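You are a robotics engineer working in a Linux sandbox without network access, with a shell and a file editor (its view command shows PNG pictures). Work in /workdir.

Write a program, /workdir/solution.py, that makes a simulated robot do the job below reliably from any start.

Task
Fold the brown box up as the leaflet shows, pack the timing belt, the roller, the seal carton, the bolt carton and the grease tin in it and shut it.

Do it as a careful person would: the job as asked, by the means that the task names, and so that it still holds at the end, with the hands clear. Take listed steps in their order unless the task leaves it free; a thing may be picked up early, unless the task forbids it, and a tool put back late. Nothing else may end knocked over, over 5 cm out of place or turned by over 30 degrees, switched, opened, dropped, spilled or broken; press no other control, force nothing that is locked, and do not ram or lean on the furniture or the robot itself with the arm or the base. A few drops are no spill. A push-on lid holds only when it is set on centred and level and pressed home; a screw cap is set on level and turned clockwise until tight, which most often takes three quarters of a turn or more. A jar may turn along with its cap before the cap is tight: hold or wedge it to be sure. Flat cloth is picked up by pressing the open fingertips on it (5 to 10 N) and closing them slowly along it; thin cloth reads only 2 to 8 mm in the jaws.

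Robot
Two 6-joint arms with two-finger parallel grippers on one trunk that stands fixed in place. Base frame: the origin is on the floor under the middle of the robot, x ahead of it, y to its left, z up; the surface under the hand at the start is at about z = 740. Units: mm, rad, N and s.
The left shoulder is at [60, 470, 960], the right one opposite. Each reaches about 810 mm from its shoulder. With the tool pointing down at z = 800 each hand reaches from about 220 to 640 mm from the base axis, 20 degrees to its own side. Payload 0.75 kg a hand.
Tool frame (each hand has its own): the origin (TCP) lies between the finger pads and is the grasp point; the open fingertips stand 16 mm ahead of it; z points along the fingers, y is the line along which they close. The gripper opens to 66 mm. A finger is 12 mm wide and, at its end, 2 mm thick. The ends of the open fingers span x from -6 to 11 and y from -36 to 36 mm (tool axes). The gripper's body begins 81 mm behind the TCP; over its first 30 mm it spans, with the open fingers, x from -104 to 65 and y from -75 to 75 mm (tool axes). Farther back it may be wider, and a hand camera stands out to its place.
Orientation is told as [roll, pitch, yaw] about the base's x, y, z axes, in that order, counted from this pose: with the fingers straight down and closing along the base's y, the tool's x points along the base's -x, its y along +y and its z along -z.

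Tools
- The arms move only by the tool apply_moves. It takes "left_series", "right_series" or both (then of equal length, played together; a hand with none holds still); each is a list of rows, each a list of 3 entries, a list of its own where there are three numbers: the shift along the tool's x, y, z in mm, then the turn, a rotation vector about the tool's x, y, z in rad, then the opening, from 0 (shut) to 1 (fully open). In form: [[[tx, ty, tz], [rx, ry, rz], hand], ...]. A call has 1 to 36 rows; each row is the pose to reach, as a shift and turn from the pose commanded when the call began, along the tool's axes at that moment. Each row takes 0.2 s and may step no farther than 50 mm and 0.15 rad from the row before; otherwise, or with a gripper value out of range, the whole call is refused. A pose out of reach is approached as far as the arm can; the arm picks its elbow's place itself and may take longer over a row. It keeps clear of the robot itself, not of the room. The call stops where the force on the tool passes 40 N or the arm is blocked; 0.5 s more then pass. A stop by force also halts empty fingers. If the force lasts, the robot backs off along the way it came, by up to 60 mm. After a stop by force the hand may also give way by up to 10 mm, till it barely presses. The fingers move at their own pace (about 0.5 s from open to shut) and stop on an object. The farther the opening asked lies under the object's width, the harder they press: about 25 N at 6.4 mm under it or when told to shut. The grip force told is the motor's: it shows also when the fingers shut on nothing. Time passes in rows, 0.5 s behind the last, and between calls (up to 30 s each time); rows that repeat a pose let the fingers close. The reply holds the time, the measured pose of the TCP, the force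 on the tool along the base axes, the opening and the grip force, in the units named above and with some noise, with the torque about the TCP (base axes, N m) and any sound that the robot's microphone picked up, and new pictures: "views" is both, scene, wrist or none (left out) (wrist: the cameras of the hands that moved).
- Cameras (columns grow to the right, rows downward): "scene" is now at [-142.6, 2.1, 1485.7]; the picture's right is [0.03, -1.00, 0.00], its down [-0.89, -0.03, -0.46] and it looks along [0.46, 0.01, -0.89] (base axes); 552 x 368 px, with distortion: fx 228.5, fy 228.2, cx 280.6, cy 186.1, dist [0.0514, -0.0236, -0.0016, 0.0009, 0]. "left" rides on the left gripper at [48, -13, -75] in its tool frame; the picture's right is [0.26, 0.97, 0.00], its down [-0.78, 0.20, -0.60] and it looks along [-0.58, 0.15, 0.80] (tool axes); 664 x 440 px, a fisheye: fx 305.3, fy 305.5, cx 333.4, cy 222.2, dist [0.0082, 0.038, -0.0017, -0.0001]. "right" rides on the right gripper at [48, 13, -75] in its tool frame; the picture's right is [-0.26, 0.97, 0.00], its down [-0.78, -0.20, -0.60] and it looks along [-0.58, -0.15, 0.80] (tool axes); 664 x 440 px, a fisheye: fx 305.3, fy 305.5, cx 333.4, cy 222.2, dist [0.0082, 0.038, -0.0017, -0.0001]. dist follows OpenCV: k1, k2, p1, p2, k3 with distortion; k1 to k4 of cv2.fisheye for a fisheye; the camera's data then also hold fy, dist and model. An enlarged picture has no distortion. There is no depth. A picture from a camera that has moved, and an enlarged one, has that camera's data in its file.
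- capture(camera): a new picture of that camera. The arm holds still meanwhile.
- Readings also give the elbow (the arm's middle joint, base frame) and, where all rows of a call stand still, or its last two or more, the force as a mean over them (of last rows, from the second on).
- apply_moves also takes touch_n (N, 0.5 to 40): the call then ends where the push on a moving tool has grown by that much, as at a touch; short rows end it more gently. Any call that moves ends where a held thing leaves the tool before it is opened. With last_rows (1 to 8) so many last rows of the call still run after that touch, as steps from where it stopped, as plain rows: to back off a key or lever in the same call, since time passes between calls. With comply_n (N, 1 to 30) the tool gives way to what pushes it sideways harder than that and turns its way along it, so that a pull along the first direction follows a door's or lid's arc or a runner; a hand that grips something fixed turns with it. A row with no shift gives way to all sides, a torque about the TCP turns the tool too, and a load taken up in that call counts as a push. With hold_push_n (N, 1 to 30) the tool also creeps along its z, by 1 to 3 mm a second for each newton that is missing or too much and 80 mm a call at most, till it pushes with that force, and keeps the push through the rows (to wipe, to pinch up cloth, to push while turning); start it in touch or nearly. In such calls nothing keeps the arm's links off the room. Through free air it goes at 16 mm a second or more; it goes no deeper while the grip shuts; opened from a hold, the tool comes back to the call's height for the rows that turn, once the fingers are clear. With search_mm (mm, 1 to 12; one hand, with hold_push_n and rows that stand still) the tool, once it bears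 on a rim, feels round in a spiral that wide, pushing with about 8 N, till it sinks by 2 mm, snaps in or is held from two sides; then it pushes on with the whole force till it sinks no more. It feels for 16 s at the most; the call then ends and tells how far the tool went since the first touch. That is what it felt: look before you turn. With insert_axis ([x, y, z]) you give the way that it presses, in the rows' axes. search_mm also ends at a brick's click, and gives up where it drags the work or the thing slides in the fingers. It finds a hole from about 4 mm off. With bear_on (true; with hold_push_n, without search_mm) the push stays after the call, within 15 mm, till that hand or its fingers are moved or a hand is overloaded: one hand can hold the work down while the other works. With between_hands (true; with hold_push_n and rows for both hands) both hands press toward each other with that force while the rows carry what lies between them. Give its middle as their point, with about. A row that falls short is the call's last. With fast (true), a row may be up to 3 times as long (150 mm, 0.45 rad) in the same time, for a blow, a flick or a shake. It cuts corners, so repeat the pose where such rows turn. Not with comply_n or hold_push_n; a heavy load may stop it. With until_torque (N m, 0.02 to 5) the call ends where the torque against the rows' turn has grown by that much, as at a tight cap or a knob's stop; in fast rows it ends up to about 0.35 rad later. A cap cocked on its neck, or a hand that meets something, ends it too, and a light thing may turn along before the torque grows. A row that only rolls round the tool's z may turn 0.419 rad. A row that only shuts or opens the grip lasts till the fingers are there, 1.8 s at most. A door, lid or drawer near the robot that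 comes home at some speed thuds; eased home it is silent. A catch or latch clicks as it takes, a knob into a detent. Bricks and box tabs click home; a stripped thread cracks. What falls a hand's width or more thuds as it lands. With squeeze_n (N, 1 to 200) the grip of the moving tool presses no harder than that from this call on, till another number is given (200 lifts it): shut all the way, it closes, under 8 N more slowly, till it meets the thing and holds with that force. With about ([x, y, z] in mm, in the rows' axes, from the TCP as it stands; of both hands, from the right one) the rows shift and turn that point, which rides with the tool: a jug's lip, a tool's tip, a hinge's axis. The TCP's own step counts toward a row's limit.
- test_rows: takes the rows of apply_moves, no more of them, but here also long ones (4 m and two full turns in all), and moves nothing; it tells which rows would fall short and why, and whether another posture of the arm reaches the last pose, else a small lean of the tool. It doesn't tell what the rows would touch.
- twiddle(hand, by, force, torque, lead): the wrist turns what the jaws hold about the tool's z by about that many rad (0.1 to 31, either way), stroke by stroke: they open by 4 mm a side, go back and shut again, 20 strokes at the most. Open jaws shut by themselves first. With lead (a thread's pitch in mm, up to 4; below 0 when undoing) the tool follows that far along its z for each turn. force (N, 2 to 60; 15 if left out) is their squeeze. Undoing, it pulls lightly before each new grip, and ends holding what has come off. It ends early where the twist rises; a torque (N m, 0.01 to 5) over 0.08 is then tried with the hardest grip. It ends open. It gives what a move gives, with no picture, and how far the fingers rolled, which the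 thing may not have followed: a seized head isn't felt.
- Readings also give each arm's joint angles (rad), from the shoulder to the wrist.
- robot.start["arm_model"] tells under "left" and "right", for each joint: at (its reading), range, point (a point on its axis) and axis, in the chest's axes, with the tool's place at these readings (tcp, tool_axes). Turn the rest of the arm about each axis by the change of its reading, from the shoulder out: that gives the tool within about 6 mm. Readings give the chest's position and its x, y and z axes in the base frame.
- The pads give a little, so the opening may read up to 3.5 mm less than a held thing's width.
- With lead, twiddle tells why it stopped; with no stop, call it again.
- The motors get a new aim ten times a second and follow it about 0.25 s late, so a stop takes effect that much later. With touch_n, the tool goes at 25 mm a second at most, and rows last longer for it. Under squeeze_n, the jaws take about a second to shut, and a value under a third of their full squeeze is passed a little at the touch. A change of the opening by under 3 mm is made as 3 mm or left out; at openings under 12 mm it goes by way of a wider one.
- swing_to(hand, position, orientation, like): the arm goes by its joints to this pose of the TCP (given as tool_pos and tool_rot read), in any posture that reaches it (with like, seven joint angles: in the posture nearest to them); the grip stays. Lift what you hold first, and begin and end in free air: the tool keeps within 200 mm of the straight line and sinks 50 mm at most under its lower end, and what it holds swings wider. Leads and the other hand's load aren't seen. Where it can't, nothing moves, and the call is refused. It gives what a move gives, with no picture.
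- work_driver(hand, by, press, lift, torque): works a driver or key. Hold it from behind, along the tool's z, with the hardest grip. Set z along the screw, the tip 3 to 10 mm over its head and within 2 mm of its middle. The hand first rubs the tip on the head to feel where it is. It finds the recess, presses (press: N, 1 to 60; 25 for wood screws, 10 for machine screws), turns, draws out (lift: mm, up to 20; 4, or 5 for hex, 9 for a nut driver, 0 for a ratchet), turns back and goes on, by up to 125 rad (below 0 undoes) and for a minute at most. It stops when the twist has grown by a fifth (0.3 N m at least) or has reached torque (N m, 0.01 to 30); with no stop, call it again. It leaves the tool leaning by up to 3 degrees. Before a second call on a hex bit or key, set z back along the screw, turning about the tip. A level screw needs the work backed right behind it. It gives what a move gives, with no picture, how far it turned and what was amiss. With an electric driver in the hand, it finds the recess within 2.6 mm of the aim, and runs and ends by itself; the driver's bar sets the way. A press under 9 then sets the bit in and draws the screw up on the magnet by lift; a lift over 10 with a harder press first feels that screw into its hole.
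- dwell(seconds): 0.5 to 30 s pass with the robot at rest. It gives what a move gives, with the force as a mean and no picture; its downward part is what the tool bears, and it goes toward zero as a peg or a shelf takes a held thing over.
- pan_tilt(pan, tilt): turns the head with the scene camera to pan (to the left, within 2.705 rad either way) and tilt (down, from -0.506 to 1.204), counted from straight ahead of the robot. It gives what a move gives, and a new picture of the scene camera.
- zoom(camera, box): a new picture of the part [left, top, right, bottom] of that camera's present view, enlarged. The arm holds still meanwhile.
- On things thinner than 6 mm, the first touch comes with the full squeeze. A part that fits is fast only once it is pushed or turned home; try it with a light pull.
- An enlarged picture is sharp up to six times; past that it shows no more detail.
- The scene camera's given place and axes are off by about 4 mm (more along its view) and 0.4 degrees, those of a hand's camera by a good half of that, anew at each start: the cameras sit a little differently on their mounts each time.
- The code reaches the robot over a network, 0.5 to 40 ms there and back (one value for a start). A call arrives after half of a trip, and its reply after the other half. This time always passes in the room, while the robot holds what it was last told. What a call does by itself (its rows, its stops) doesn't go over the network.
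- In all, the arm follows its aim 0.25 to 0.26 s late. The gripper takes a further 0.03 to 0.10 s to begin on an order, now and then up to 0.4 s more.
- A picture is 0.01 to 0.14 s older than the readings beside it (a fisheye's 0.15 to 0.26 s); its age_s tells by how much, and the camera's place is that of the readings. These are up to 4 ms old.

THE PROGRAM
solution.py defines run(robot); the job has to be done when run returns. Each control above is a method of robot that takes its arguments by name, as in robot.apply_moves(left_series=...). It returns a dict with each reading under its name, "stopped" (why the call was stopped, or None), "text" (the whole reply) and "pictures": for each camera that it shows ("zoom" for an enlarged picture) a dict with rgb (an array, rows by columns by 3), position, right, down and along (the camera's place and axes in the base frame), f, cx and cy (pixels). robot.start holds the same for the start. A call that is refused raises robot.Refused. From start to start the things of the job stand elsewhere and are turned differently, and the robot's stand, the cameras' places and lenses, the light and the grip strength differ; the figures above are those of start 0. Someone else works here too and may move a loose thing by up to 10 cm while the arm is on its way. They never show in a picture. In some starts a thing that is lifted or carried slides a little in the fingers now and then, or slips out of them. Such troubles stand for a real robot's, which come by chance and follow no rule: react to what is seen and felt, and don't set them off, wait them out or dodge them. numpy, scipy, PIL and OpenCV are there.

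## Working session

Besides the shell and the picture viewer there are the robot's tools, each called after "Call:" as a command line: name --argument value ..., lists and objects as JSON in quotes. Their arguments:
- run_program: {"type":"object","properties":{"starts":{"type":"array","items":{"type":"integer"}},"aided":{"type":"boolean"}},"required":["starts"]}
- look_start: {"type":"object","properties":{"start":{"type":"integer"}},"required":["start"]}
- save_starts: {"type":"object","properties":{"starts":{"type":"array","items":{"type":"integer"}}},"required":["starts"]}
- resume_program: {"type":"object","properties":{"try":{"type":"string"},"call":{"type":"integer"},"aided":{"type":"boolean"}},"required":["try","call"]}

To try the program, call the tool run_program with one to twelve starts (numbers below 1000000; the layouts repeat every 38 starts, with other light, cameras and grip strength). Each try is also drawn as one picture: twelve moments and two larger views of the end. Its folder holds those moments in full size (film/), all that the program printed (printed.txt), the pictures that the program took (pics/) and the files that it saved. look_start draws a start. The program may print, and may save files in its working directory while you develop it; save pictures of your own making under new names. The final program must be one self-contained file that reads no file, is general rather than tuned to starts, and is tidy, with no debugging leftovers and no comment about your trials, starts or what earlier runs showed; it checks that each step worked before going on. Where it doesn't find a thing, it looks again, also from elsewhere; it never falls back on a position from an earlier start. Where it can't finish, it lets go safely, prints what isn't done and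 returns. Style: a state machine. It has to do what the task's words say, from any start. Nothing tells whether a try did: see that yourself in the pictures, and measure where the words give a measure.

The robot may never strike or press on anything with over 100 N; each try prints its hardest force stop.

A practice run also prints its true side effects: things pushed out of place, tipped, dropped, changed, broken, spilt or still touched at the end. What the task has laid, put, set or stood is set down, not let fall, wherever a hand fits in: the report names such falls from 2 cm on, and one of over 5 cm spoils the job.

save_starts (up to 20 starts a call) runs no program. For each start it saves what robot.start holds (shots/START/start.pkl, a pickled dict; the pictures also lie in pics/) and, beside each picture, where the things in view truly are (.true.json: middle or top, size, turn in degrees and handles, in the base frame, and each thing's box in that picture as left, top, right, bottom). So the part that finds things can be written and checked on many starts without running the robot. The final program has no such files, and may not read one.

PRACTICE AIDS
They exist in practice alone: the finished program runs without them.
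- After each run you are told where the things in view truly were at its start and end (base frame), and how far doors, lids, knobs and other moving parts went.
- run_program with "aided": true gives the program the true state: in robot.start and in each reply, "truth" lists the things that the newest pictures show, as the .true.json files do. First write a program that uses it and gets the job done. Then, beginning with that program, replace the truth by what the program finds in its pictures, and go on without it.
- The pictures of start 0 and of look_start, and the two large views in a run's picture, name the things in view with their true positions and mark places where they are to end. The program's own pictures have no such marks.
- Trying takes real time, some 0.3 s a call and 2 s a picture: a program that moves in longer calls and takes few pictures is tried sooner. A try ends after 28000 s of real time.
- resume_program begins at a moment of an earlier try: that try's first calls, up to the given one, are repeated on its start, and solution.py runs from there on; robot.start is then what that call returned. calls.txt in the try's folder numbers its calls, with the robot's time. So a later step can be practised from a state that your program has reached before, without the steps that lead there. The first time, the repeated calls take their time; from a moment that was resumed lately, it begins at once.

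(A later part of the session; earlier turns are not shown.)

```bash
cd /workdir; cat src/p3_vision.py; cat src/p4_bench.py
```

```text
# ------------------------------------------------------------------------------------------- pictures

# Where the open fingers stand in the right hand's picture, in rad from its middle; the left one is mirrored.
OWN_FINGERS = ([(-0.35, -0.22), (-0.25, -0.11), (-0.36, 0.8), (-1.2, 0.8), (-1.2, 0.09), (-0.79, 0.08)],
               [(0.26, -0.38), (1.2, -0.35), (1.2, 0.8), (0.73, 0.8), (0.26, -0.22)])

Edges = namedtuple('Edges', 'panels flat normals pixels')


def tints(colours):
    """Lightness, and red over blue and red over green as shares of it. The table reads 1, 0, 0."""
    red, green, blue = np.moveaxis(colours, -1, 0)
    light = (red + green + blue) / 3 + 0.01
    return light, (red - blue) / light, (red - green) / light


def is_card(light, warm, red):
    return (light > 0.4) & (warm > 0.22) & (warm < 0.95) & (red > 0.15 * warm) & (red < 0.7 * warm)


def is_table(light, warm, red):
    return (light > 0.55) & (light < 1.5) & (abs(warm) < 0.13) & (abs(red) < 0.1)


def is_paper(light, warm, red):
    return (light > 1.35) & (abs(warm) < 0.25) & (abs(red) < 0.12)


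def is_belt(light, warm, red):
    return (light < 0.5) | is_paper(light, warm, red)


def is_green(light, warm, red):
    return (light > 0.3) & (red < -0.13) & (red < warm - 0.02)


def is_red(light, warm, red):
    return (light > 0.3) & (red > 0.5) & (red > 0.75 * warm)


def is_yellow(light, warm, red):
    return (light > 0.5) & (warm - 2 * red > 0.35) & (warm > 0.5) & (red > -0.15)


# The part of each item that is told by its colour: how far inside its outline, and from which height up.
Mark = namedtuple('Mark', 'test inset bottom label', defaults=(None,))
MARKS = {
    'timing belt': Mark(is_belt, 0, 0, is_paper),
    'roller': Mark(is_green, 7.5, 26),
    'seal carton': Mark(is_red, 0, 0),
    'bolt carton': Mark(is_yellow, 0, 0),
    'grease tin': Mark(is_green, 0, 16),
}


class View:
    """A picture with its camera, in colours relative to the table's. `arm` is the one that carries the camera."""

    def __init__(self, picture, errors, arms, arm=None):
        self.arm, self.name = arm, arm.name if arm else 'scene'
        self.focal = np.array([picture['f'], picture.get('fy', picture['f'])])
        self.centre, self.lens = np.array([picture['cx'], picture['cy']]), picture.get('dist', np.zeros(5))
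        u, _, v = np.linalg.svd(np.column_stack([picture['right'], picture['down'], picture['along']]))
        self.given = np.array(picture['position'], float), u @ v
        if arm:
            self.joints = arm.joints() - arm.offsets
            place, axes = arm.forward(self.joints)[:2]
            self.given = (self.given[0] - place) @ axes, axes.T @ self.given[1]
        self.correct(errors)
        self.free = self.unhidden(picture['rgb'].shape[:2], [other for other in arms if other is not arm])
        self.colours = cv2.GaussianBlur(picture['rgb'].astype(np.float32), (0, 0), 0.6)
        self.colours /= self.table_colour()

    def correct(self, errors):
        """Place the camera. The errors are its shift and turn, and for a hand's camera the joints' zero errors."""
        self.place, self.axes = self.given[0] + errors[:3], rotation(errors[3:6]) @ self.given[1]
        if self.arm:
            place, axes = self.arm.forward(self.joints + errors[6:])[:2]
            self.place, self.axes = place + axes @ self.place, axes @ self.axes

    def pixels(self, points):
        seen, k = (points - self.place) @ self.axes, self.lens
        if self.arm:
            radius = np.hypot(seen[..., :1], seen[..., 1:2]) + 1e-9
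            angle = np.arctan2(radius, seen[..., 2:])
            flat = seen[..., :2] / radius * angle * np.polyval([*k[::-1], 1], angle ** 2)
        else:
            flat = seen[..., :2] / np.maximum(seen[..., 2:], 1)
            flat = flat * np.polyval([k[4], k[1], k[0], 1], np.minimum((flat ** 2).sum(-1, keepdims=True), 3))
        return flat * self.focal + self.centre

    def flatten(self, points):
        """Where the rays through these points meet the table."""
        rays = points - self.place
        return self.place[:2] + rays[..., :2] * (TABLE - self.place[2]) / np.minimum(rays[..., 2:], -10)

    def unhidden(self, shape, arms):
        free = np.ones(shape, np.float32)
        if self.arm:
            free[:] = 0
            cv2.circle(free, tuple(self.centre.astype(int).tolist()), int(1.05 * self.focal[0]), 1, -1)
            for finger in OWN_FINGERS:
                cv2.fillPoly(free, [np.int32(finger * self.focal * (self.arm.sign, 1) + self.centre)], 0)
        ring = heading(np.arange(0, 360, 36)).T
        for *centre, radius in np.vstack([arm.spheres() for arm in arms]):
            ray = unit(centre - self.place)
            if ray @ self.axes[:, 2] > 0.3:
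                across = unit(np.cross(ray, self.axes[:, 0]))
                limb = centre + (radius + 5) * ring @ [across, np.cross(ray, across)]
                cv2.fillConvexPoly(free, np.int32(self.pixels(limb)), 0)
        return free

    def sample(self, pixels):
        """The colours at these pixels, and whether nothing of the robot covers them."""
        colours, free = (cv2.remap(layer, pixels.astype(np.float32), None, cv2.INTER_LINEAR)
                         for layer in (self.colours, self.free))
        return colours, free > 0.99

    def shows(self, ground):
        """Whether points on the table are in front of the robot's platform and not seen too flatly."""
        edge = self.flatten(np.array([PLATFORM_EDGE + 8, 0, PLATFORM_TOP]))[0]
        reach = np.linalg.norm(ground[..., :2] - self.place[:2], axis=-1)
        return (ground[..., 0] > edge) & (reach < 2.2 * (self.place[2] - TABLE))

    def table_colour(self):
        ground = grid((230, -480), (800, 560), 6)
        colours, free = self.sample(self.pixels(ground))
        colours = colours[free & self.shows(ground) & (colours.sum(-1) > 150)]
        if len(colours) < 50:
            raise Trouble(f'the {self.name} camera sees too little of the table')
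        warm = tints(colours)[1]
        return np.percentile(colours[warm < np.percentile(warm, 10) + 0.07], 45, axis=0)

    # ---- the box's outline

    def rim(self, box):
        """Points on the box's silhouette: their panels, their flat coordinates, their shadows, the way out."""
        rows, polygons = [], []
        for index, (panel, corners) in enumerate(zip(PANELS.values(), box.corners())):
            ring = hull(self.flatten(corners))
            polygons.append(self.flatten(corners[ring]))
            for a, b, out in zip(ring, np.roll(ring, -1), outward(polygons[-1])):
                length = np.linalg.norm(corners[b] - corners[a])
                share = np.arange(3, length - 2.5, 4)[:, None] / length
                rows.append(np.hstack([share * 0 + index, panel.corners[a] + share * (panel.corners[b] - panel.corners[a]),
                                       self.flatten(corners[a] + share * (corners[b] - corners[a])), share * 0 + out]))
        rows = np.vstack(rows)
        for polygon, gap in product(polygons, (1, 5)):
            rows = rows[outside(polygon, rows[:, 4:6] + gap * rows[:, 6:]) > 0]
        rows = rows[self.shows(rows[:, 4:6])]
        return rows[:, 0].astype(int), rows[:, 1:4], rows[:, 4:6], rows[:, 6:]

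    def edges(self, box, reach):
        """Where the card ends in the picture, within `reach` pixels of where it is expected to."""
        panels, flat, shadows, out = self.rim(box)
        if not len(panels):
            return Edges(panels, flat, shadows, shadows)
        here, along, beyond = (self.pixels(np.c_[shadows + step, np.full(len(out), TABLE)])
                               for step in (0, out[:, ::-1] * (1, -1), out))
        normals = (along - here)[:, ::-1] * (1, -1) / np.linalg.norm(along - here, axis=1)[:, None]
        normals *= np.sign((normals * (beyond - here)).sum(1))[:, None]
        steps, each = np.arange(-reach - 3, reach + 3.1, 0.5), np.arange(len(here))
        colours, free = self.sample(here[:, None] + normals[:, None] * steps[:, None])
        fall = -gaussian_filter1d(colours[..., 0] - colours[..., 2], 1.5, axis=1, order=1)
        peak = 6 + np.argmax((fall * np.roll(free, 6, 1) * np.roll(free, -6, 1))[:, 6:-6], axis=1)
        before, top, after = (fall[each, peak + k] for k in (-1, 0, 1))
        shift = (before - after) / (2 * (before - 2 * top + after) - 1e-9)
        light, warm, _ = tints(colours[each, peak + 6])
        good = (free[each, peak - 6] & free[each, peak + 6] & is_card(*tints(colours[each, peak - 6]))
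                & (warm < 0.2) & (light > 0.45) & (abs(shift) < 1))
        found = here + normals * (steps[peak] + shift / 2)[:, None]
        return Edges(panels[good], flat[good], normals[good], found[good])


def misfit(box, views, edges):
    """How many pixels the model's edges lie from the ones that were found."""
    axes, shifts = (np.array(part) for part in zip(*box.frames().values()))
    return np.concatenate([
        ((view.pixels(np.einsum('nij,nj->ni', axes[e.panels], e.flat) + shifts[e.panels]) - e.pixels) * e.normals).sum(1)
        for view, e in zip(views, edges)])


class Patch:
    """A piece of the table as one view shows it: +1 where a colour is, -1 where it is not, 0 where hidden."""

    def __init__(self, view, low, high, step, test):
        self.view, self.step, self.ground = view, step, grid(low, high, step)
        colours, free = view.sample(view.pixels(self.ground))
        tint = tints(colours)
        self.marked = test(*tint)
        self.known = free & view.shows(self.ground) & (self.marked | (tint[0] > 0.4))
        self.marked &= self.known
        self.votes = self.vote()

    def vote(self):
        return cv2.GaussianBlur(np.float32(2 * self.marked - 1) * self.known, (0, 0), 1.2) * self.step ** 2

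    def cover(self, bodies):
        cover = np.zeros(self.known.shape, np.uint8)
        for corners in bodies:
            cells = (self.view.flatten(corners) - self.ground[0, 0, :2])[:, ::-1] / self.step
            cv2.fillConvexPoly(cover, cv2.convexHull(np.int32(cells * 16)), 1, shift=4)
        return cover

    def score(self, bodies):
        return self.votes[self.cover(bodies) > 0].sum()

    def agreement(self, bodies):
        """The share of the bodies' outline and of the colour near it that is common to both, and the share in view."""
        cover = self.cover(bodies)
        near = cv2.dilate(cover, np.ones((1 + 2 * round(12 / self.step),) * 2, np.uint8)) > 0
        seen = (cover > 0) & self.known
        return (seen & self.marked).sum() / max(1, (seen | near & self.marked).sum()), seen.sum() / max(1, cover.sum())

    def blobs(self, smallest):
        """Masks of the coloured regions of at least this area, with their print and holes filled."""
        closed = cv2.morphologyEx(np.uint8(self.marked), cv2.MORPH_CLOSE, np.ones((1 + 2 * round(3 / self.step),) * 2))
        for contour in cv2.findContours(closed, cv2.RETR_EXTERNAL, cv2.CHAIN_APPROX_SIMPLE)[0]:
            if cv2.contourArea(cv2.convexHull(contour)) * self.step ** 2 > smallest:
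                yield cv2.fillConvexPoly(np.zeros_like(closed), cv2.convexHull(contour), 1) > 0


def box_patch(view, box, margin, step):
    shadows = view.flatten(np.vstack(box.corners()))
    return Patch(view, np.maximum(shadows.min(0) - margin, (150, -700)), np.minimum(shadows.max(0) + margin, 900),
                 step, is_card)


def search_box(view, box):
    """The place where the box, bent as it is, best fits the card in a wide view."""
    patch, best = box_patch(view, box, 320, 4), []
    for turn in np.radians(np.arange(-48, 49, 4)):
        turned = box.changed((0, 0, turn - box.place[2]))
        cover = patch.cover(turned.corners())
        shape = 1.5 * np.float32(cover) - 0.5 * cv2.dilate(cover, np.ones((9, 9)))
        anchor = np.int32((box.place[:2] - patch.ground[0, 0, :2]) / 4)
        scores = cv2.filter2D(patch.votes, -1, shape, anchor=tuple(anchor[::-1].tolist()), borderType=cv2.BORDER_CONSTANT)
        cell = np.unravel_index(scores.argmax(), scores.shape)
        best.append((scores.max(), turned.changed(np.r_[(cell - anchor) * 4, 0])))
    return max(best, key=lambda entry: entry[0])[1]


def fit_box(views, box, loose=(), bent=()):
    """The box as the views show it, and how well. The `bent` creases may be a little off, the `loose` ones far."""
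    patches, expected = [box_patch(view, box, 70, 2) for view in views], box.angles

    def score(trial):
        corners = trial.corners()
        return (sum(patch.score(corners) for patch in patches)
                - 0.05 * sum((trial.angles[name] - expected[name]) ** 2 for name in loose))

    for _ in range(2):
        for name in loose:
            angles = np.arange(-48 if 'ear' in name else 0, 113, 4)
            box = max((box.changed(angles={name: angle}) for angle in angles), key=score)
        box = box.changed(climb(lambda by: score(box.changed(by)), ZERO, (4, 4, 0.02)))
    names = [name for name in PANELS if name in loose or name in bent]
    spread = np.r_[5, 5, 0.02, [8 if name in loose else 1.5 for name in names]]

    def varied(x):
        return box.changed(x[:3], {name: box.angles[name] + by for name, by in zip(names, x[3:])})

    change = np.zeros(len(spread))
    for reach in (8, 5, 3):
        edges = [view.edges(varied(change), reach) for view in views]
        change = estimate(lambda x: misfit(varied(x), views, edges), spread, reach / 4, change)
    box = varied(change)
    return box, patches[0].agreement(box.corners())[0]


def fit_cameras(views, box):
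    """The errors of all cameras and joints that make these views of the flat blank agree, and the blank's place."""
    hand = [3] * 3 + [0.004] * 3 + [0.01, 0.01, 0.01, 0.03, 0.03, 0.1]
    spread = np.r_[15, 15, 0.02, [4] * 3, [0.007] * 3, hand, hand]

    def apply(x):
        errors = {'scene': x[3:9], 'left': x[9:21], 'right': x[21:]}
        for view in views:
            view.correct(errors[view.name])
        return box.changed(x[:3]), errors

    change = np.zeros(len(spread))
    for reach in (40, 28, 18, 11, 7, 4, 3):
        edges = [view.edges(apply(change)[0], reach if view.arm else min(reach, 8)) for view in views]
        change = estimate(lambda x: misfit(apply(x)[0], views, edges), spread, reach / 3, change)
    box, errors = apply(change)
    for name in errors:
        good = sum((abs(misfit(box, [view], [e])) < 1.5).sum() for view, e in zip(views, edges) if view.name == name)
        if good < (100 if name == 'scene' else 400):
            raise Trouble(f'the {name} camera\'s pictures of the blank do not fit together')
    return box, errors


def find_item(view, name, low, high, screen):
    """The item of this name within a part of the table, or None. Pictures on the `screen` don't count."""
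    kind, mark, shadow, found = KINDS[name], MARKS[name], view.flatten(screen), []
    wide = Patch(view, np.subtract(low, 60), np.add(high, 60), 2, mark.test)
    area = (kind.size[0] - 2 * mark.inset) * (kind.size[1] - 2 * mark.inset)
    for blob in wide.blobs(0.4 * area):
        middle = wide.ground[blob].mean(0)
        if blob.sum() * 4 > 4 * area or outside(shadow[hull(shadow)], middle[:2]) < 0:
            continue
        foot = middle + (view.place - middle) * (mark.bottom + kind.size[2]) / 2 / (view.place[2] - TABLE)
        patch = Patch(view, middle[:2] - 0.9 * kind.size[0] - 10, middle[:2] + 0.9 * kind.size[0] + 10, 1, mark.test)
        shape = max(patch.blobs(0), key=np.sum, default=None)
        if shape is None or (shape & patch.marked).sum() < 0.55 * (shape & patch.known).sum():
            continue
        patch.marked, patch.known = shape, patch.known | shape
        patch.votes = patch.vote()

        def placed(x):
            return Item(name, (x[0], x[1], TABLE), x[2])

        def score(x):
            return patch.score([placed(x).corners(mark.inset, mark.bottom)])

        turning = kind.shape != 'round'
        start = max((np.r_[foot[:2], turn] for turn in np.radians(np.arange(0, 180 if turning else 1, 6))), key=score)
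        item = placed(climb(score, start, (2, 2, 0.04 * turning)))
        common, in_view = patch.agreement([item.corners(mark.inset, mark.bottom)])
        top = grid(item.foot - 15, item.foot + 15, 2) + kind.size[2] * UP
        labelled = not mark.label or mark.label(*tints(view.sample(view.pixels(top))[0])).mean() > 0.3
        if common > 0.72 and in_view > 0.6 and labelled and np.all((item.foot[:2] > low) & (item.foot[:2] < high)):
            found.append((common, item))
    return max(found, key=lambda entry: entry[0])[1] if found else None


def find_leaflet(view):
    """The leaflet's foot line: its x and the y of its middle."""
    patch = Patch(view, (400, -450), (800, 450), 2, is_paper)
    patch.marked = cv2.morphologyEx(np.uint8(patch.marked), cv2.MORPH_OPEN, np.ones((3, 3))) > 0
    blob = max(patch.blobs(20000), key=np.sum, default=None)
    if blob is None:
        raise Trouble('the leaflet is not in view')
    points = patch.ground[blob]
    foot = np.percentile(points[:, 0], 1) - 2
    ends = points[abs(points[:, 0] - foot - 20) < 4, 1]
    return np.array([foot, (ends.min() + ends.max()) / 2])


# ------------------------------------------------------------------------------------------- the bench

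WORK_LOW, WORK_HIGH = np.array([215, -640]), np.array([840, 640])
TABLE_TOP = block((0, -1500, 600), (1500, 1500, TABLE))


class Bench:
    """What is known about the table and the things on it, and the ways of looking at them."""

    def __init__(self, body):
        self.body = body
        self.errors = {'scene': np.zeros(6), 'left': np.zeros(12), 'right': np.zeros(12)}
        self.overview = self.box = self.leaflet = self.floor_plan = None
        self.furniture = [*OWN_BODY, block((520, -1500, 600), (1500, 1500, 1100))]
        self.items, self.bent = {}, set()

    def solids(self, box=False):
        """The furniture and the items, and on request the table and the box."""
        solids = self.furniture + [item.solid() for item in self.items.values()]
        return Solids(solids + ([TABLE_TOP, *self.box.solids()] if box else []))

    # ---- pictures

    def zoom(self, points):
        """An enlarged view of these points from the head."""
        pixels, size = self.overview.pixels(np.array(points, float)), self.overview.free.shape[::-1]
        frame = np.r_[np.maximum(pixels.min(0) - 4, 0), np.minimum(pixels.max(0) + 4, size)]
        picture = self.body.robot.zoom(camera='scene', box=frame.astype(int).tolist())['pictures']['zoom']
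        return View(picture, self.errors['scene'], self.body.arms)

    def zoom_table(self, low, high):
        return self.zoom(list(product((low[0], high[0]), (low[1], high[1]), (TABLE, TABLE + 30))))

    def zoom_box(self):
        corners = np.vstack(self.box.corners())
        return self.zoom([*corners, *(self.box.at(x, y, 0) for x in (-200, 200) for y in (-260, 430))])

    def wrist(self, arm):
        arm.wait(0.4, views='wrist')
        return View(self.body.last['pictures'][arm.name], self.errors[arm.name], self.body.arms, arm)

    # ---- the room

    def survey(self):
        """Find the leaflet, the blank, the items and the free parts of the table."""
        picture = self.body.robot.pan_tilt(pan=0.0, tilt=0.95)['pictures']['scene']
        self.overview = View(picture, self.errors['scene'], self.body.arms)
        view = self.zoom_table((180, -450), (760, 450))
        self.box, agreement = fit_box([view], search_box(view, Box(400, -80, 0)))
        if agreement < 0.9:
            raise Trouble('the blank is not in view')
        self.leaflet = find_leaflet(view)
        self.find_items()
        self.map_table()

    def map_table(self):
        plan = Patch(self.overview, (200, -800), (900, 800), 4, is_table)
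        things = plan.cover(self.box.corners() + [item.corners() for item in self.items.values()])
        plan.marked |= cv2.dilate(things, np.ones((7, 7))) > 0
        self.floor_plan, (foot, middle) = plan, self.leaflet
        x, y = plan.ground[:, 0, 0], plan.ground[0, :, 1]
        bare = plan.marked[(x > max(foot - 330, 280)) & (x < foot + 120)].mean(0)
        right = y[(y < -400) & (bare < 0.5)].max(initial=-800)
        left = y[(y > middle + 350) & (bare < 0.85)].min(initial=800)
        self.furniture = [
            *OWN_BODY,
            block((0, -215, 0), (60, 215, 310), pitch(np.radians(26)), np.array([foot, middle, TABLE])),
            block((foot + 40, middle - 215, TABLE), (foot + 300, middle + 215, TABLE + 80)),
            block((foot + 260, -1500, 0), (1500, 1500, 2000)),
            block((0, -1500, 0), (1500, min(right - 90, -620), 970)),
            block((250, left, 0), (1500, 1500, TABLE + 35)),
            block((foot - 120, left + 100, 0), (1500, 1500, TABLE + 320))]

    def spot(self, view, names=KINDS, low=WORK_LOW, high=WORK_HIGH):
        """Note the items that a view shows; returns their names."""
        sheet = np.r_[self.leaflet, TABLE] + [(x, y, z) for x, z in ((0, 0), (135, 280)) for y in (-205, 205)]
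        found = {name: find_item(view, name, low, high, sheet) for name in names}
        for name, item in found.items():
            if item:
                self.items[name] = item
                item.foot += self.in_box(item) * CARD * (view.place - item.foot) / (view.place[2] - TABLE)
        return [name for name in found if found[name]]

    def find_items(self, names=KINDS):
        """Look over the table from the head, part by part, until these items are found; returns the missing ones."""
        missing = list(names)
        parts = [(WORK_LOW, (WORK_HIGH[0], -150)), ((WORK_LOW[0], 100), WORK_HIGH), ((200, -300), (700, 300))]
        if len(missing) == 1 and missing[0] in self.items:
            foot = self.items[missing[0]].foot[:2]
            parts.insert(0, (foot - 150, foot + 150))
        for low, high in parts:
            if missing:
                found = self.spot(self.zoom_table(low, high), missing)
                missing = [name for name in missing if name not in found]
        return missing

    def in_box(self, item, margin=0):
        flat = np.array([self.box.local(np.r_[corner, TABLE])[:2] for corner in item.outline()])
        return bool(np.all((flat > np.add((-104, -90), margin)) & (flat < np.subtract((104, 94), margin))))

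    # ---- the box

    def look(self, *loose, arm=None):
        """Measure the box's place and creases from the head, and from a hand too if one is given."""
        views = [self.zoom_box()] + ([self.wrist(arm)] if arm else [])
        box, agreement = fit_box(views, self.box, loose, self.bent)
        if agreement < 0.9:
            views[0] = self.zoom_table((180, -500), (760, 500))
            box, agreement = max((box, agreement), fit_box(views, search_box(views[0], self.box), loose, self.bent),
                                 fit_box(views, self.box, {*loose, *self.bent}), key=lambda fit: fit[1])
        if agreement < 0.8:
            raise Trouble('the box does not look as expected')
        self.box = box
        self.bent.update(loose)
        return views[0]

    def expect(self, **angles):
        self.box = self.box.changed(angles={name.replace('_', ' '): angle for name, angle in angles.items()})
```

```bash
cd /workdir; sed -n 1,330p src/p5_skills.py
```

```text
# ------------------------------------------------------------------------------------------- using the hands

class Hands:
    """Moves that every step needs."""

    def __init__(self, body, bench):
        self.body, self.bench = body, bench
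        self.left, self.right = body.arms

    def easiest(self, arm, options, ways, liking=lambda option: 0):
        """The option whose ways the arm takes with the most room to spare."""
        solids = self.bench.solids()
        ease, option = max(((arm.ease(ways(option), solids) + liking(option), option) for option in options),
                           key=lambda entry: entry[0])
        if ease < -0.5:
            raise Trouble(f'the {arm.name} hand cannot get to its work')
        return option

    def approach(self, arm, way, finger=0, height=70):
        """Go to a pose from straight above."""
        above = Way(np.r_[way.tip[:2], max(way.tip[2], TABLE + height)], way.axes, way.opening)
        arm.travel(above, self.bench.solids(box=True), finger)
        if way.tip[2] < above.tip[2]:
            arm.move(way, finger=finger)

    def lift_off(self, arm, height=80, opening=None):
        """Stop pushing, then rise."""
        tip, opening = arm.tip(), arm.row.opening if opening is None else opening
        arm.move(Way(tip, arm.axes, opening), Way(np.r_[tip[:2], max(tip[2], TABLE + height)], arm.axes, opening),
                 squeeze_n=200)

    def park(self, *arms):
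        for arm in arms or self.body.arms:
            rest = Way(np.array([280, -arm.sign * 500, 1020]), FINGERS_DOWN, OPEN)
            if np.linalg.norm(arm.tip() - rest.tip) > 30:
                arm.travel(rest, self.bench.solids(box=self.bench.box is not None))

    def withdraw(self, arm):
        """Let go of whatever the hand touches and back it out of the work."""
        opening = min(OPEN, arm.width + 12) if arm.width > 1.5 else 0
        arm.load = arm.load[:0]
        tip, back = arm.tip(), -arm.axes[:, 2]
        out = Way(tip + back * max(20, (TABLE + 90 - tip[2]) / max(back[2], 0.5)), arm.axes, opening)
        if arm.solve(out) is not None and tip[2] < TABLE + 220:
            arm.move(Way(tip, arm.axes, opening, rows=3), out, squeeze_n=200)
        else:
            self.lift_off(arm, 90, opening)

    def hold(self, arm, y, closing, lean, opening, force):
        """Pin the blank to the table with both fingertips at Y = y, the wrist leaning along Y."""
        box = self.bench.box
        way = Way(box.at(0, y, 4 + 5 * abs(np.sin(np.radians(lean)))), box.tool(closing, lean * EY), opening)
        self.approach(arm, way._replace(tip=way.tip + 10 * UP))
        arm.bear(way, force)
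        if arm.tip()[2] > way.tip[2] + 8:
            raise Trouble(f'the {arm.name} hand came down on something')

    def peer(self, arm, y, *loose, height=90):
        """Measure the box with this hand's camera above its middle line. Notices if the box has moved away."""
        box = self.bench.box

        def ways(option):
            side, lean = option
            return [Way(box.at(0, y, height), box.tool(side * EX, -side * lean * EY), OPEN)]

        def near(option):
            q = arm.solve(ways(option)[0])
            return 0 if q is None else -0.1 * np.abs(q - arm.row.joints).max() + 0.002 * option[1]

        arm.travel(ways(self.easiest(arm, product((1, -1), (15, 0, -15)), ways, liking=near))[0],
                   self.bench.solids(box=True))
        self.bench.look(*loose, arm=arm)
        if np.linalg.norm(self.bench.box.origin - box.origin) > 20:
            raise Trouble('the box has been moved')
        return self.bench.box.angles

    def drag(self, goal):
        """Slide the blank over the table with the fingertips of both hands."""
        box, force, ends = self.bench.box, 17, {}
        for arm, y in (self.right, -25), (self.left, 235):
            def ways(option):
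                x, closing, lean = option
                return [Way(pose.at(x, y, 4), pose.tool(closing * EY, -lean * EX), OPEN) for pose in (box, goal)]

            options = product((-40, 0, 40), (1, -1), (0, 15))
            ends[arm] = ways(self.easiest(arm, options, ways, liking=lambda o: -0.002 * (abs(o[0]) + o[2])))
            self.approach(arm, ends[arm][0]._replace(tip=ends[arm][0].tip + 10 * UP))
        self.body.play({arm: arm.line([start._replace(push=-force * UP)], step=5) for arm, (start, _) in ends.items()})
        if any(arm.tip()[2] > TABLE + 14 for arm in ends):
            raise Trouble('a hand came down on something')
        targets = {arm: arm.tip() + 1.1 * (end.tip - start.tip) for arm, (start, end) in ends.items()}
        for harder in (1, 1.15, 1.3):
            rest = {arm: (targets[arm] - arm.tip()) * (1, 1, 0) for arm in ends}
            distance = max(map(np.linalg.norm, rest.values()))
            if distance < 3:
                break
            plans = {}
            for arm, (_, end) in ends.items():
                push = force * (0.5 * harder * rest[arm] / max(np.linalg.norm(rest[arm]), 4) - UP)
                plans[arm] = arm.line([Way(targets[arm] - rest[arm], arm.axes, OPEN, push, 2),
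                                       Way(targets[arm], end.axes, OPEN, push, int(distance / 8) + 2)])
            self.body.play(plans)
        self.body.play({arm: arm.line([Way(arm.tip(), arm.axes, OPEN, -force * UP, 2), Way(arm.tip(), arm.axes, OPEN, rows=3),
                                       Way(arm.tip() + 70 * UP, arm.axes, OPEN)]) for arm in ends})
        self.bench.box = goal.changed(angles=box.angles)


# A flap that lies flat at first: a point on its crease, the way in from there, its length, the wrist's lean,
# the crease's stiffness in N m per rad, how far below the flap's edge the finger pushes, how far it is overfolded.
Flap = namedtuple('Flap', 'name hinge inward length lean stiffness depth overfold')


class Folding(Hands):
    """Ways of bending the card."""

    def finger_for(self, arm, ways):
        """Which finger (1 or -1) goes on the inner side; the camera is best on the hand's low side."""
        return self.easiest(arm, (1, -1), ways, liking=lambda inner: -0.01 * np.sign(ways(inner)[0].axes[2, 0]))

    def pinch(self, arm, flap, angle, inset=10, farthest=45):
        """Press one finger down inside the crease, close the other on the flap's edge and roll the edge up."""
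        box = self.bench.box
        anchor, press = box.at(*(flap.hinge + inset * flap.inward)) + 4 * UP, -10 * UP

        def edge(bend):
            c, s = heading(bend)
            return np.array([inset + flap.length * c + 1.5 * s, flap.length * s - 1.5 * c - 1.5])

        def way(inner, tilt, width, under=0):
            axes = rotation(np.cross(UP, box.axes @ flap.inward) * np.radians(tilt)) @ box.tool(inner * flap.inward, flap.lean)
            return Way(anchor - inner * axes[:, 1] * under / 2, axes, width - under, press)

        def middle(way, inner):
            return way._replace(tip=way.tip - inner * way.axes[:, 1] * way.opening / 2)

        inner = self.finger_for(arm, lambda side: [middle(way(side, tilt, 55), side) for tilt in (-2, 20, 45)])
        wide, heights = min(OPEN, inset + flap.length + 8), []
        self.approach(arm, Way(anchor + 12 * UP, way(inner, -6, wide).axes, wide), inner, height=60)
        for finger, probe in (-inner, way(inner, -6, wide)._replace(tip=anchor + 3.5 * UP)), (inner, way(inner, 1, wide)):
            arm.move(probe, probe._replace(rows=2), finger=inner, step=5)
            heights.append(arm.tip(finger)[2])
        level = np.degrees((heights[0] - heights[1]) / wide)
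        print('   level', round(level, 1))
        up_finger = edge(angle) @ heading(90 + level)
        width = edge(angle) @ heading(level) - 0.087 * up_finger
        arm.move(way(inner, level, wide), way(inner, level, width + 1), finger=inner)
        press = -22 * UP
        arm.move(way(inner, level, width), way(inner, level, width - 3, 6), finger=inner, squeeze_n=11)
        up_finger, stroke = up_finger if angle > 5 else -1, []
        for bend in np.arange(angle + 5, 150, 5):
            out, up = edge(bend)
            lifted = np.degrees(np.arctan2(up, out) - np.arcsin(up_finger / np.hypot(out, up)))
            if lifted <= farthest:
                tilt, reached = lifted, bend
                stroke.append(way(inner, tilt, edge(bend) @ heading(tilt) - 0.087 * up_finger - 3, 6))
        arm.move(*stroke, finger=inner)
        arm.move(way(inner, tilt, OPEN), finger=inner, squeeze_n=200)
        back = way(inner, tilt / 2, OPEN)
        arm.move(back, back._replace(push=ZERO), Way(anchor + 50 * UP, back.axes, OPEN), finger=inner)
        return max(angle, spring_back(reached))

    def sweep(self, arm, flap, start, top):
        """Push a flap that already stands up a little round its crease with one finger, as far as `top`."""
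        box = self.bench.box
        hinge, inward = box.at(*flap.hinge[:2], CARD / 2), box.axes @ flap.inward
        bent, bias = start / 0.68 + 15, np.zeros(3)

        def directions(angle):
            c, s = heading(angle)
            return UP * s - inward * c, UP * c + inward * s

        def way(inner, angle):
            along, normal = directions(angle)
            depth = max(np.interp(angle, (25, 70), (0, flap.depth)), min(start / 3, 6))
            tip = hinge + flap.length * along - 1.5 * normal - depth * directions(max(angle, 85))[0]
            force = 1000 * flap.stiffness * spring(angle, bent) / (flap.length - depth * (angle > 85))
            force += np.interp(angle, (133, 145, 160), (0, 5, 8)) * ('side' in flap.name)
            return Way(tip + bias, box.tool(inner * flap.inward, flap.lean), OPEN,
                       force * normal - along * np.interp(angle, (30, 65), (8, 0)))

        inner = self.finger_for(arm, lambda side: [
            way(side, angle)._replace(tip=way(side, angle).tip + 33 * inward) for angle in (start, 90, top)])
        first = way(inner, start)
        outside_flap = Way(first.tip - 9 * inward, first.axes, OPEN, rows=2)
        self.approach(arm, Way(outside_flap.tip + 8 * UP, first.axes, OPEN), -inner)
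        arm.move(outside_flap, first._replace(push=first.push / 2, rows=3), first._replace(rows=2), finger=-inner)
        angle = start
        for goal in (30, 60, 90, top - 30, top - 12, top - 4, top, top, top):
            if angle <= goal <= top:
                arm.move(*(way(inner, a) for a in np.linspace(angle, goal, int((goal - angle) / 6) + 2)[1:]), finger=-inner)
                angle = goal
                if angle >= 60 and np.linalg.norm(arm.force) < 18:
                    error, (along, normal) = way(inner, angle).tip - bias - arm.tip(-inner), directions(angle)
                    bias += 0.9 * normal * (error @ normal) + 0.3 * along * (error @ along) * (angle >= 90)
        arm.wait(2)
        rest, bent = max(start, spring_back(top)), max(bent, top)
        for goal in np.linspace(top, rest, 3)[1:]:
            bias *= 0.3
            arm.move(*(way(inner, a) for a in np.linspace(angle, goal, 6)[1:]), finger=-inner)
            angle = goal
        clear = way(inner, rest).tip - 12 * inward
        arm.move(Way(clear, first.axes, OPEN), Way(clear + 50 * UP, first.axes, OPEN), finger=-inner)
        return rest

    def raise_flap(self, arm, flap, least, viewpoint, carried=()):
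        """Bend a flap until it rests at `least` or more. `carried` are creases that may bend along with it."""
        top = flap.overfold
        for _ in range(7):
            angle = self.peer(arm, viewpoint, flap.name, *carried)[flap.name]
            if angle >= least:
                return
            if angle < 24:
                angle = self.pinch(arm, flap, angle * (angle > 4))
            else:
                angle, top = self.sweep(arm, flap, angle, top), min(top + 3, flap.overfold + 8)
            self.bench.expect(**{flap.name: angle}, **dict.fromkeys(carried, -36 * (angle > 80)))
        raise Trouble(f'the {flap.name} does not stay up')

    def turn_ear(self, arm, side, row, start, top):
        """Push an ear (at X = side, Y = row, each 1 or -1) in round its upright crease with one finger."""
        box, finger, bias, bent = self.bench.box, -side * row, np.zeros(3), start / 0.68 + 15
        root = box.at(side * 103, row * EAR_Y, 17)

        def directions(angle):
            c, s = heading(angle)
            return box.axes @ (-side * s, row * c, 0), box.axes @ (-side * c, -row * s, 0)

        def way(angle, lean):
            (along, normal), (c, s) = directions(angle), heading(angle)
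            tip = root + 45 * along - (1.5 + 4.2 * abs(s) + 2 * max(0, -c)) * normal - np.interp(angle, (40, 140), (0, 4)) * UP
            return Way(tip + bias, box.tool(-row * EX, row * lean * EY), OPEN, normal * 130 * spring(angle, bent) / 45)

        def between_fingers(lean):
            return [way(a, lean)._replace(tip=way(a, lean).tip - side * 33 * box.axes[:, 0]) for a in (start, 60, top)]

        lean = self.easiest(arm, (27, 35, 42, 48), between_fingers, liking=lambda lean: -0.015 * lean)
        beside = Way(way(start, lean).tip - 20 * directions(start)[1], way(start, lean).axes, OPEN)
        self.approach(arm, beside, finger)
        bias += beside.tip - arm.tip(finger)
        angle = start - 4
        arm.move(way(angle, lean), finger=finger)
        for goal in (0, 30, 70, top - 38, top - 18, top - 6, top):
            if goal > angle:
                arm.move(*(way(a, lean) for a in np.linspace(angle, goal, int((goal - angle) / 9) + 2)[1:]), finger=finger)
                angle, along, error = goal, directions(goal)[0], way(goal, lean).tip - bias - arm.tip(finger)
                bias += 0.8 * error - 0.5 * along * (error @ along)
        arm.wait(2)
        rest, bent = spring_back(top), top
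        for goal in (top - 25, rest - 13):
            bias *= 0.3
            arm.move(*(way(a, lean) for a in np.linspace(angle, goal, 5)[1:]), finger=finger)
            angle = goal
        arm.move(Way(way(angle, lean).tip - 65 * beside.axes[:, 2], beside.axes, OPEN), finger=finger)
        return rest

    def roll_front(self, arm, x):
        """Lift the inner wall's edge and roll the front wall up and over the ears; ends squeezing both walls."""
        box, bias = self.bench.box, np.zeros(3)
        start = np.array([box.angles[name] for name in FRONT])

        def way(angles, lean, opening, depth, force, forward):
            turns = np.cumsum(np.maximum(angles, start))
            end = (-HALF_Y, 1.5) + (heading(turns).T * (-1, 1)).T @ (WALL, WALL_TOP, INNER_WALL)
            normal = heading(turns[2])[::-1]
            back = heading(max(turns[2], 113 - lean) if turns[2] < 100 else turns[2]) * (-1, 1)
            y, z = end - 1.5 * normal - depth * back - (np.interp(turns[2], (150, 200), (2, 0)), 0)
            return Way(box.at(x, y, max(z, 3)) + bias, box.tool(EY, -lean * EY), opening,
                       box.axes @ np.r_[0, force * normal + (forward, 0)])

        stages = [stage for stage in FRONT_ROLL if sum(stage[0]) > start.sum() - 15]
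        first = way(start, *stages[0][1:3], 9, 0, 0)
        behind = np.r_[0, -heading(start.sum())[::-1]] if start.sum() > 60 else -EY
        self.approach(arm, Way(first.tip + 12 * box.axes @ behind, first.axes, first.opening), 1, height=60)
        arm.move(first, finger=1, step=8)
        for *stage, trim in stages:
            arm.move(way(*stage), finger=1, step=8, turn=0.06)
            error = way(*stage).tip - arm.tip(1)
            bias += trim * (error - bias) if trim >= 0 else (2 - error[2]) * UP
        arm.move(Way(box.at(x, -80, 22), box.tool(EY), 40), Way(box.at(x, -80, 8), box.tool(EY), 40))
        for pull in (0, 8, 16, 24):
            if arm.width > 11:
                arm.move(Way(box.at(x, -84.5, 7), box.tool(EY), 0, box.axes @ (0, -pull, 0), 4))
                arm.wait(1)
        arm.move(Way(box.at(x, -84.5, 20), box.tool(EY), 0, rows=8), finger=1, squeeze_n=8)

    def press(self, arm, way, forces):
        """Come down on a point and push on it harder and harder."""
        self.approach(arm, way._replace(tip=way.tip + 10 * UP), height=80)
        sideways = arm.settle(way.tip + 10 * UP) * (1, 1, 0)
        for force in forces:
            arm.move(way._replace(push=sideways - force * UP, rows=3))
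        arm.move(way._replace(rows=3), way._replace(tip=way.tip + 30 * UP))

    def lift_lid(self, arm):
        """Take the lid by its near wing and bend it up, so that a finger fits under it."""
        box = self.bench.box

        def way(bend, opening=0):
            return Way(box.at(-WING_X, *lid_point(0.56 * bend, 0.44 * bend, 125, 20.5)), box.tool(-EX, -0.25 * bend * EY),
                       opening, UP * (bend > 0))

        self.approach(arm, way(0, 26))
        arm.settle(way(0).tip)
        arm.move(way(0)._replace(rows=7), squeeze_n=12)
        arm.move(*map(way, np.arange(7.5, 76, 7.5)))
        arm.wait(1)
        arm.move(*(way(bend)._replace(push=ZERO) for bend in (65, 55, 45, 35)))
        self.lift_off(arm, 200, 26)

    def peg(self, back, lid, along, lean, force=0):
        """The shut fingertips behind the lid, this far along it; their flank bears on its edge while it is low."""
        box, flank = self.bench.box, 102 - lean
        point = lid_point(back, lid, along, -6)
        if flank > back + lid:
            point = lid_point(back, lid, LID, -6) - (LID - along) * heading(flank)
        return Way(box.at(0, *point), box.tool(-EX, lean * EY), 0, box.axes @ np.r_[0, force * heading(back + lid + 90)])

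    def swing_lid(self, arm):
        """Push the lid up and over the box from behind, until it stands some 20 degrees open."""
        box = self.bench.box
        back, lid = box.angles['back wall'], box.angles['lid']
        first = self.peg(back, lid, 150, 48)
        arm.travel(Way(first.tip + 60 * box.axes[:, 1], first.axes, 0), self.bench.solids(box=True))
        arm.move(first, *(self.peg(*stage) for stage in LID_SWING if sum(stage[:2]) > back + lid + 5), step=15)
        self.bench.expect(back_wall=90, lid=70)

    def tuck_flap(self, arm, backstop):
        """With one finger on the lid and one on the flap, bend the flap in and steer it down behind the front wall."""
        box, opening, trim = self.bench.box, 48, np.zeros(3)
```

```bash
cd /workdir; sed -n 330,570p src/p5_skills.py
```

```text
        def on_flap(lid, flap, radius=28):
            return lid_point(90, lid, LID, 0) + radius * heading(90 + lid + flap) + 2 * heading(lid + flap)

        def way(lid, front, forward=0, down=1):
            along = [lid_point(90, lid, s, -2.5) for s in np.arange(100, LID, 0.25)]
            rear = min(along, key=lambda p: abs(np.linalg.norm(p - front) - opening) + 1000 * (p[0] < front[0]))
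            lean = np.degrees(np.arctan2(*(rear - front)[::-1]))
            return Way(box.at(0, *rear), box.tool(EY, -lean * EY), opening, trim + box.axes @ (0, forward, -down))

        first = way(72, on_flap(72, min(48, box.angles['flap'] - 6)))
        arm.travel(Way(first.tip + 50 * UP, first.axes, opening), self.bench.solids(box=True), 1)
        arm.move(Way(first.tip + 12 * UP, first.axes, opening), finger=1)
        trim += arm.settle(first.tip + 12 * UP, 1)
        arm.move(first._replace(push=trim - UP), finger=1, step=5)

        stop = Way(box.at(0, 104, 38), box.tool(-EX, 45 * EY), 0)
        backstop.move(Way(backstop.tip() + 10 * UP, stop.axes, 0), stop._replace(tip=box.at(0, 108, 75)), stop)
        push, stop = backstop.settle(stop.tip), stop._replace(tip=box.at(0, 97.5, 38))
        backstop.move(stop._replace(push=push - box.axes[:, 1], rows=3), stop._replace(push=-2.5 * box.axes[:, 1], rows=2))

        stages = [(72, on_flap(72, 60), 2), (72, on_flap(72, 80), 2), (72, on_flap(72, 103), 2),
                  (76, on_flap(76, 103, 26), 2), (80, (-79, 60), 2), (83, (-85, 59)), (87, (-89, 56), 0, 2),
                  (90, (-89, 52), 0, 4), (90, (-89, 52), 0, 6)]
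        for stage in stages:
            arm.move(way(*stage), finger=1, step=5, turn=0.04)
            trim += (way(*stage).tip - arm.tip(1)) / (4, 4, 2.5)
        arm.shift(80 * UP)
        backstop.move(Way(backstop.tip() + box.axes @ (0, 30, 10), stop.axes, 0), step=5)
        self.bench.expect(back_wall=90, lid=90, flap=90)


# The front wall's, its top's and the inner wall's angles; the wrist's lean; the opening; how far behind the edge
# the finger pushes; the push on the card and the push toward the box; the share of the error that is taken up.
FRONT_ROLL = (
    ((10, 12, 10), 46, 0, 8, 1, 2, 0),
    ((24, 15, 22), 46, 0, 8, 2, 2, 0.7),
    ((45, 17, 24), 44, 20, 8, 3, 0, 0),
    ((60, 20, 25), 42, 50, 8, 3, 0, 0.7),
    ((70, 26, 27), 40, 66, 8, 3, 0, 0.7),
    ((75, 36, 33), 35, 66, 8, 3, 0, 0.7),
    ((78, 50, 44), 28, 66, 8, 4, 0, 0),
    ((80, 64, 54), 17, 58, 8, 5, 0, 0),
    ((83, 75, 63), 10, 44, 9, 5, 0, -1),
    ((86, 84, 73), 5, 27, 10, 4, 2, -1),
    ((90, 90, 90), 0, 5, 12, 0, 3, 0),
)
# The back wall's and the lid's angles, how far along the lid the fingertips are, the wrist's lean, the push.
LID_SWING = ((28, 10, 150, 48, 1), (47, 13, 150, 48, 1), (62, 14, 150, 48, 1), (76, 14, 140, 48, 1),
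             (90, 16, 130, 45, 1), (90, 35, 120, 42, 1), (90, 48, 115, 42, 1), (90, 58, 100, 44, 1),
             (90, 70, 70, 48, 2))


def lid_point(back, lid, along, inside):
    """Y and height of a point `along` the lid from its crease and `inside` it."""
    return (HALF_Y, 1.5) + WALL * heading(back) + along * heading(back + lid) + inside * heading(back + lid + 90)


# How an item is held: the angle between the closing line and the item's length, and the lean about that line.
Grip = namedtuple('Grip', 'across lean')
# What folding needs free, as corners in the box frame: the blank with room for fingers, and for the front roll.
ELBOW_ROOM = (((-178, -215), (178, 330)), ((-110, 0), (110, 385)), ((0, -350), (90, 0)))
BLANK = (((-155, -150), (155, 310)), ((-105, -200), (105, 358)))


def intrudes(item, box, areas, margin=0):
    flat = np.array([box.local(np.r_[point, TABLE])[:2] for point in (*item.outline(), item.foot[:2])])
    return any(np.all((flat > np.subtract(low, margin)) & (flat < np.add(high, margin)), axis=1).any() for low, high in areas)


class Carrying(Hands):
    """Picking the items up and setting them down."""

    @staticmethod
    def grasp(item, grip, opening=OPEN):
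        closing = np.r_[heading(np.degrees(item.turn) + grip.across), 0]
        axes = rotation(closing * np.radians(grip.lean)) @ tool_axes(closing)
        return Way(item.foot + 14 * UP - 4 * axes[:, 2] / axes[2, 2], axes, opening)

    def rate(self, arm, item, grip, opening, furniture, things):
        """How well the arm gets at an item with this grip: 1 is with ease, 0 is only just."""
        way = self.grasp(item, grip, opening)
        ease = arm.ease([way._replace(tip=way.tip + 80 * UP), way], furniture)
        if ease > 0:
            ease += min(0, things.distance(arm.spheres(arm.solve(way), opening)) - (4 if opening == OPEN else -1)) / 6
        return ease

    def plan(self, item, goals):
        """The best arm, grip and goal for taking an item to one of these goals, and their rating."""
        bench, best = self.bench, (0, None, None, None)
        furniture = Solids(bench.furniture)
        things = Solids([*bench.box.solids()[1:], *(other.solid() for other in bench.items.values() if other is not item)])
        step = {'round': 30, 'square': 90}.get(item.kind.shape, 180)
        for arm, across, lean in product(self.body.arms, range(90, 450, step), (0, 10, -10, 20, -20, 30, -30, 40, -40)):
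            grip, cost = Grip(across, lean), 0.005 * abs(lean)
            rating = self.rate(arm, item, grip, OPEN, furniture, things) if 1 - cost > best[0] else 0
            for rank, goal in goals(grip) if rating - cost > best[0] else ():
                both = min(rating, self.rate(arm, goal, grip, item.kind.size[1] + 8, furniture, things)) - cost - rank
                if both > best[0]:
                    best = both, arm, grip, goal
        return best

    def slots(self, item):
        """The item at its place in the box, held across one of the box's axes."""
        box = self.bench.box
        closing = np.degrees(box.place[2]) + 90 * item.kind.closing[1]
        foot = box.at(*item.kind.slot, CARD)
        return lambda grip: [(0, Item(item.name, foot, np.radians(closing + flip - grip.across))) for flip in (0, 180)]

    def free_spot(self, item, boxes):
        """Whether an item would stand on bare table there, clear of other items and of the box at all these places."""
        plan = self.bench.floor_plan
        cells = np.int32((item.outline(-18) - plan.ground[0, 0, :2]) / plan.step)
        if not np.all((cells >= 0) & (cells < plan.marked.shape)) or not plan.marked[tuple(cells.T)].all():
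            return False
        return (all(Solids([other.solid()]).distance(item.spheres()) > 35
                    for other in self.bench.items.values() if other.name != item.name)
                and not any(intrudes(item, box, BLANK, 12) for box in boxes)
                and not intrudes(item, boxes[-1], ELBOW_ROOM, 25))

    def parking(self, item, boxes):
        """The item at a few free places on its own side of the table, the handy ones first."""
        side = np.sign(item.foot[1] - boxes[-1].place[1])
        handy = (item.foot + 2 * np.array([400, side * 430, TABLE])) / 3
        feet = grid((260, 150 if side > 0 else -620), (700, 620 if side > 0 else -150), 20).reshape(-1, 3)
        spots = []
        for foot in sorted(feet, key=lambda foot: np.linalg.norm(foot - handy)):
            if len(spots) < 12 and all(np.linalg.norm(foot - spot.foot) > 50 for spot in spots):
                turned = (Item(item.name, foot, turn) for turn in np.radians((0, 90, 180, 270)))
                spots += [spot for spot in turned if self.free_spot(spot, boxes)]
        return lambda grip: [(np.linalg.norm(spot.foot - handy) / 1000, spot) for spot in spots]

    def pick(self, arm, item, grip):
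        """Look at the item once more from close by, take it and lift it. Returns where it was."""
        bench, way = self.bench, self.grasp(item, grip)
        arm.travel(way._replace(tip=way.tip + 75 * unit(UP - way.axes[:, 2])), bench.solids(box=True))
        if not bench.spot(bench.wrist(arm), [item.name], item.foot[:2] - 110, item.foot[:2] + 110):
            raise Trouble(f'the {item.name} is not where it was')
        seen, period = bench.items[item.name], {'round': 1e-3, 'square': np.pi / 2}.get(item.kind.shape, np.pi)
        seen.turn += period * round((item.turn - seen.turn) / period)
        if np.linalg.norm(seen.foot - item.foot) > 15 or abs(seen.turn - item.turn) > 0.2:
            raise Trouble(f'the {item.name} has been moved')
        way = self.grasp(seen, grip)
        arm.move(way._replace(tip=way.tip + 32 * UP))
        arm.move(way._replace(push=arm.settle(way.tip + 32 * UP)), step=10)
        if np.linalg.norm(arm.tip() - way.tip) > 10:
            raise Trouble(f'the fingers came down on the {item.name}')
        arm.move(Way(way.tip, way.axes, 0, arm.settle(way.tip), 4), squeeze_n=200)
        if not -7 < arm.width - item.kind.size[1] < 4:
            raise Trouble(f'the {item.name} is not in the fingers')
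        place, axes = arm.forward(arm.row.joints)[:2]
        arm.load = np.c_[(seen.spheres()[:, :3] - place) @ axes, seen.spheres()[:, 3]]
        del bench.items[item.name]
        return seen

    def set_down(self, arm, goal, grip, height):
        """Carry the held item to its goal, lower it till it bears and let go."""
        way = self.grasp(goal, grip, 0)
        arm.travel(way._replace(tip=way.tip + height * UP), self.bench.solids(box=True), margin=min(15, height / 2))
        if not -7 < arm.width - goal.kind.size[1] < 6:
            arm.load = arm.load[:0]
            raise Trouble(f'the {goal.name} slipped out of the fingers')
        for level in (height - 15, 8):
            arm.move(Way(way.tip + level * UP, way.axes, 0, arm.row.push), step=10)
            push = arm.settle(way.tip + level * UP)
        arm.move(Way(way.tip, way.axes, 0, push - 3 * UP, 4))
        self.bench.items[goal.name], arm.load = goal, arm.load[:0]
        tip, opening = arm.tip(), min(OPEN, arm.width + 9)
        arm.move(Way(tip, way.axes, opening, push, 4), Way(tip + 75 * UP, way.axes, opening, push))

    def carry(self, item, arm, grip, goal):
        """Take an item to its goal; if that fails with the item still held, put it back."""
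        source = self.pick(arm, item, grip)
        height = 72 if self.bench.in_box(source) or self.bench.in_box(goal) else 40
        try:
            arm.shift(height * UP)
            self.set_down(arm, goal, grip, height)
        except Trouble:
            if len(arm.load) and arm.width > item.kind.size[1] - 7:
                arm.shift(max(0, TABLE + 90 - arm.tip()[2]) * UP)
                self.set_down(arm, source, grip, height)
            raise

    def tug(self, item, boxes):
        """Slide an item that can't be gripped where it is to a better place, the fingertips on its top."""
        arm, best = self.left if item.foot[1] > boxes[-1].place[1] else self.right, (0, None)
        inward = unit((arm.shoulder - item.foot) * (1, 1, 0))
        for direction, length in product(range(0, 360, 30), (50, 90)):
            step = length * np.r_[heading(direction), 0]
            if all(Solids([thing]).distance(Item(item.name, item.foot + share * step + 5 * UP, item.turn).spheres()) > -2
                   for thing in [*self.bench.furniture, *self.bench.box.solids()] for share in (0.5, 1)):
                moved = Item(item.name, item.foot + step, item.turn)
                gain = 200 + step @ inward + 300 * self.free_spot(moved, boxes)
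                best = max(best, (gain, step), key=lambda entry: entry[0])
        if best[1] is None:
            raise Trouble(f'the {item.name} cannot be reached')

        def ways(option):
            axes = tool_axes(option[0] * np.cross(UP, inward), option[1] * inward)
            top = item.foot + (item.kind.size[2] + 5 * np.sin(np.radians(option[1]))) * UP
            return [Way(top, axes, 12), Way(top + best[1], axes, 12)]

        start, end = ways(self.easiest(arm, product((1, -1), (0, 20, 35, 50)), ways, lambda option: -0.005 * option[1]))
        self.approach(arm, start._replace(tip=start.tip + 10 * UP))
        push = arm.settle(start.tip + 10 * UP) - 6 * UP
        arm.move(start._replace(push=push), end._replace(push=push + 2 * unit(best[1])), step=6)
        self.lift_off(arm)
        item.foot += best[1]

    def locate(self, name):
        """Find an item afresh: from the head, else with the hands' cameras from several places."""
        if not self.bench.find_items([name]):
            return self.bench.items[name]
        for arm, (x, y) in product(self.body.arms, ((330, 400), (520, 400), (330, 200), (500, 200), (380, 60))):
            way = Way(np.array([x, -arm.sign * y, TABLE + 170]), tool_axes(EY, -20 * EX), OPEN)
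            way = way._replace(axes=tool_axes(-EY, 5 * EX)) if x < 400 else way
            if arm.ease([way], self.bench.solids(box=True)) > 0.3:
                arm.travel(way, self.bench.solids(box=True))
                found = self.bench.spot(self.bench.wrist(arm), [name])
                self.park(arm)
                if found:
                    return self.bench.items[name]
        self.bench.items.pop(name, None)
        raise Trouble(f'the {name} cannot be found')

    def put_aside(self, item, boxes):
        rating, *how = self.plan(item, self.parking(item, boxes))
        if rating > 0.1:
            self.carry(item, *how)
        else:
            self.tug(item, boxes)
        self.park()
```

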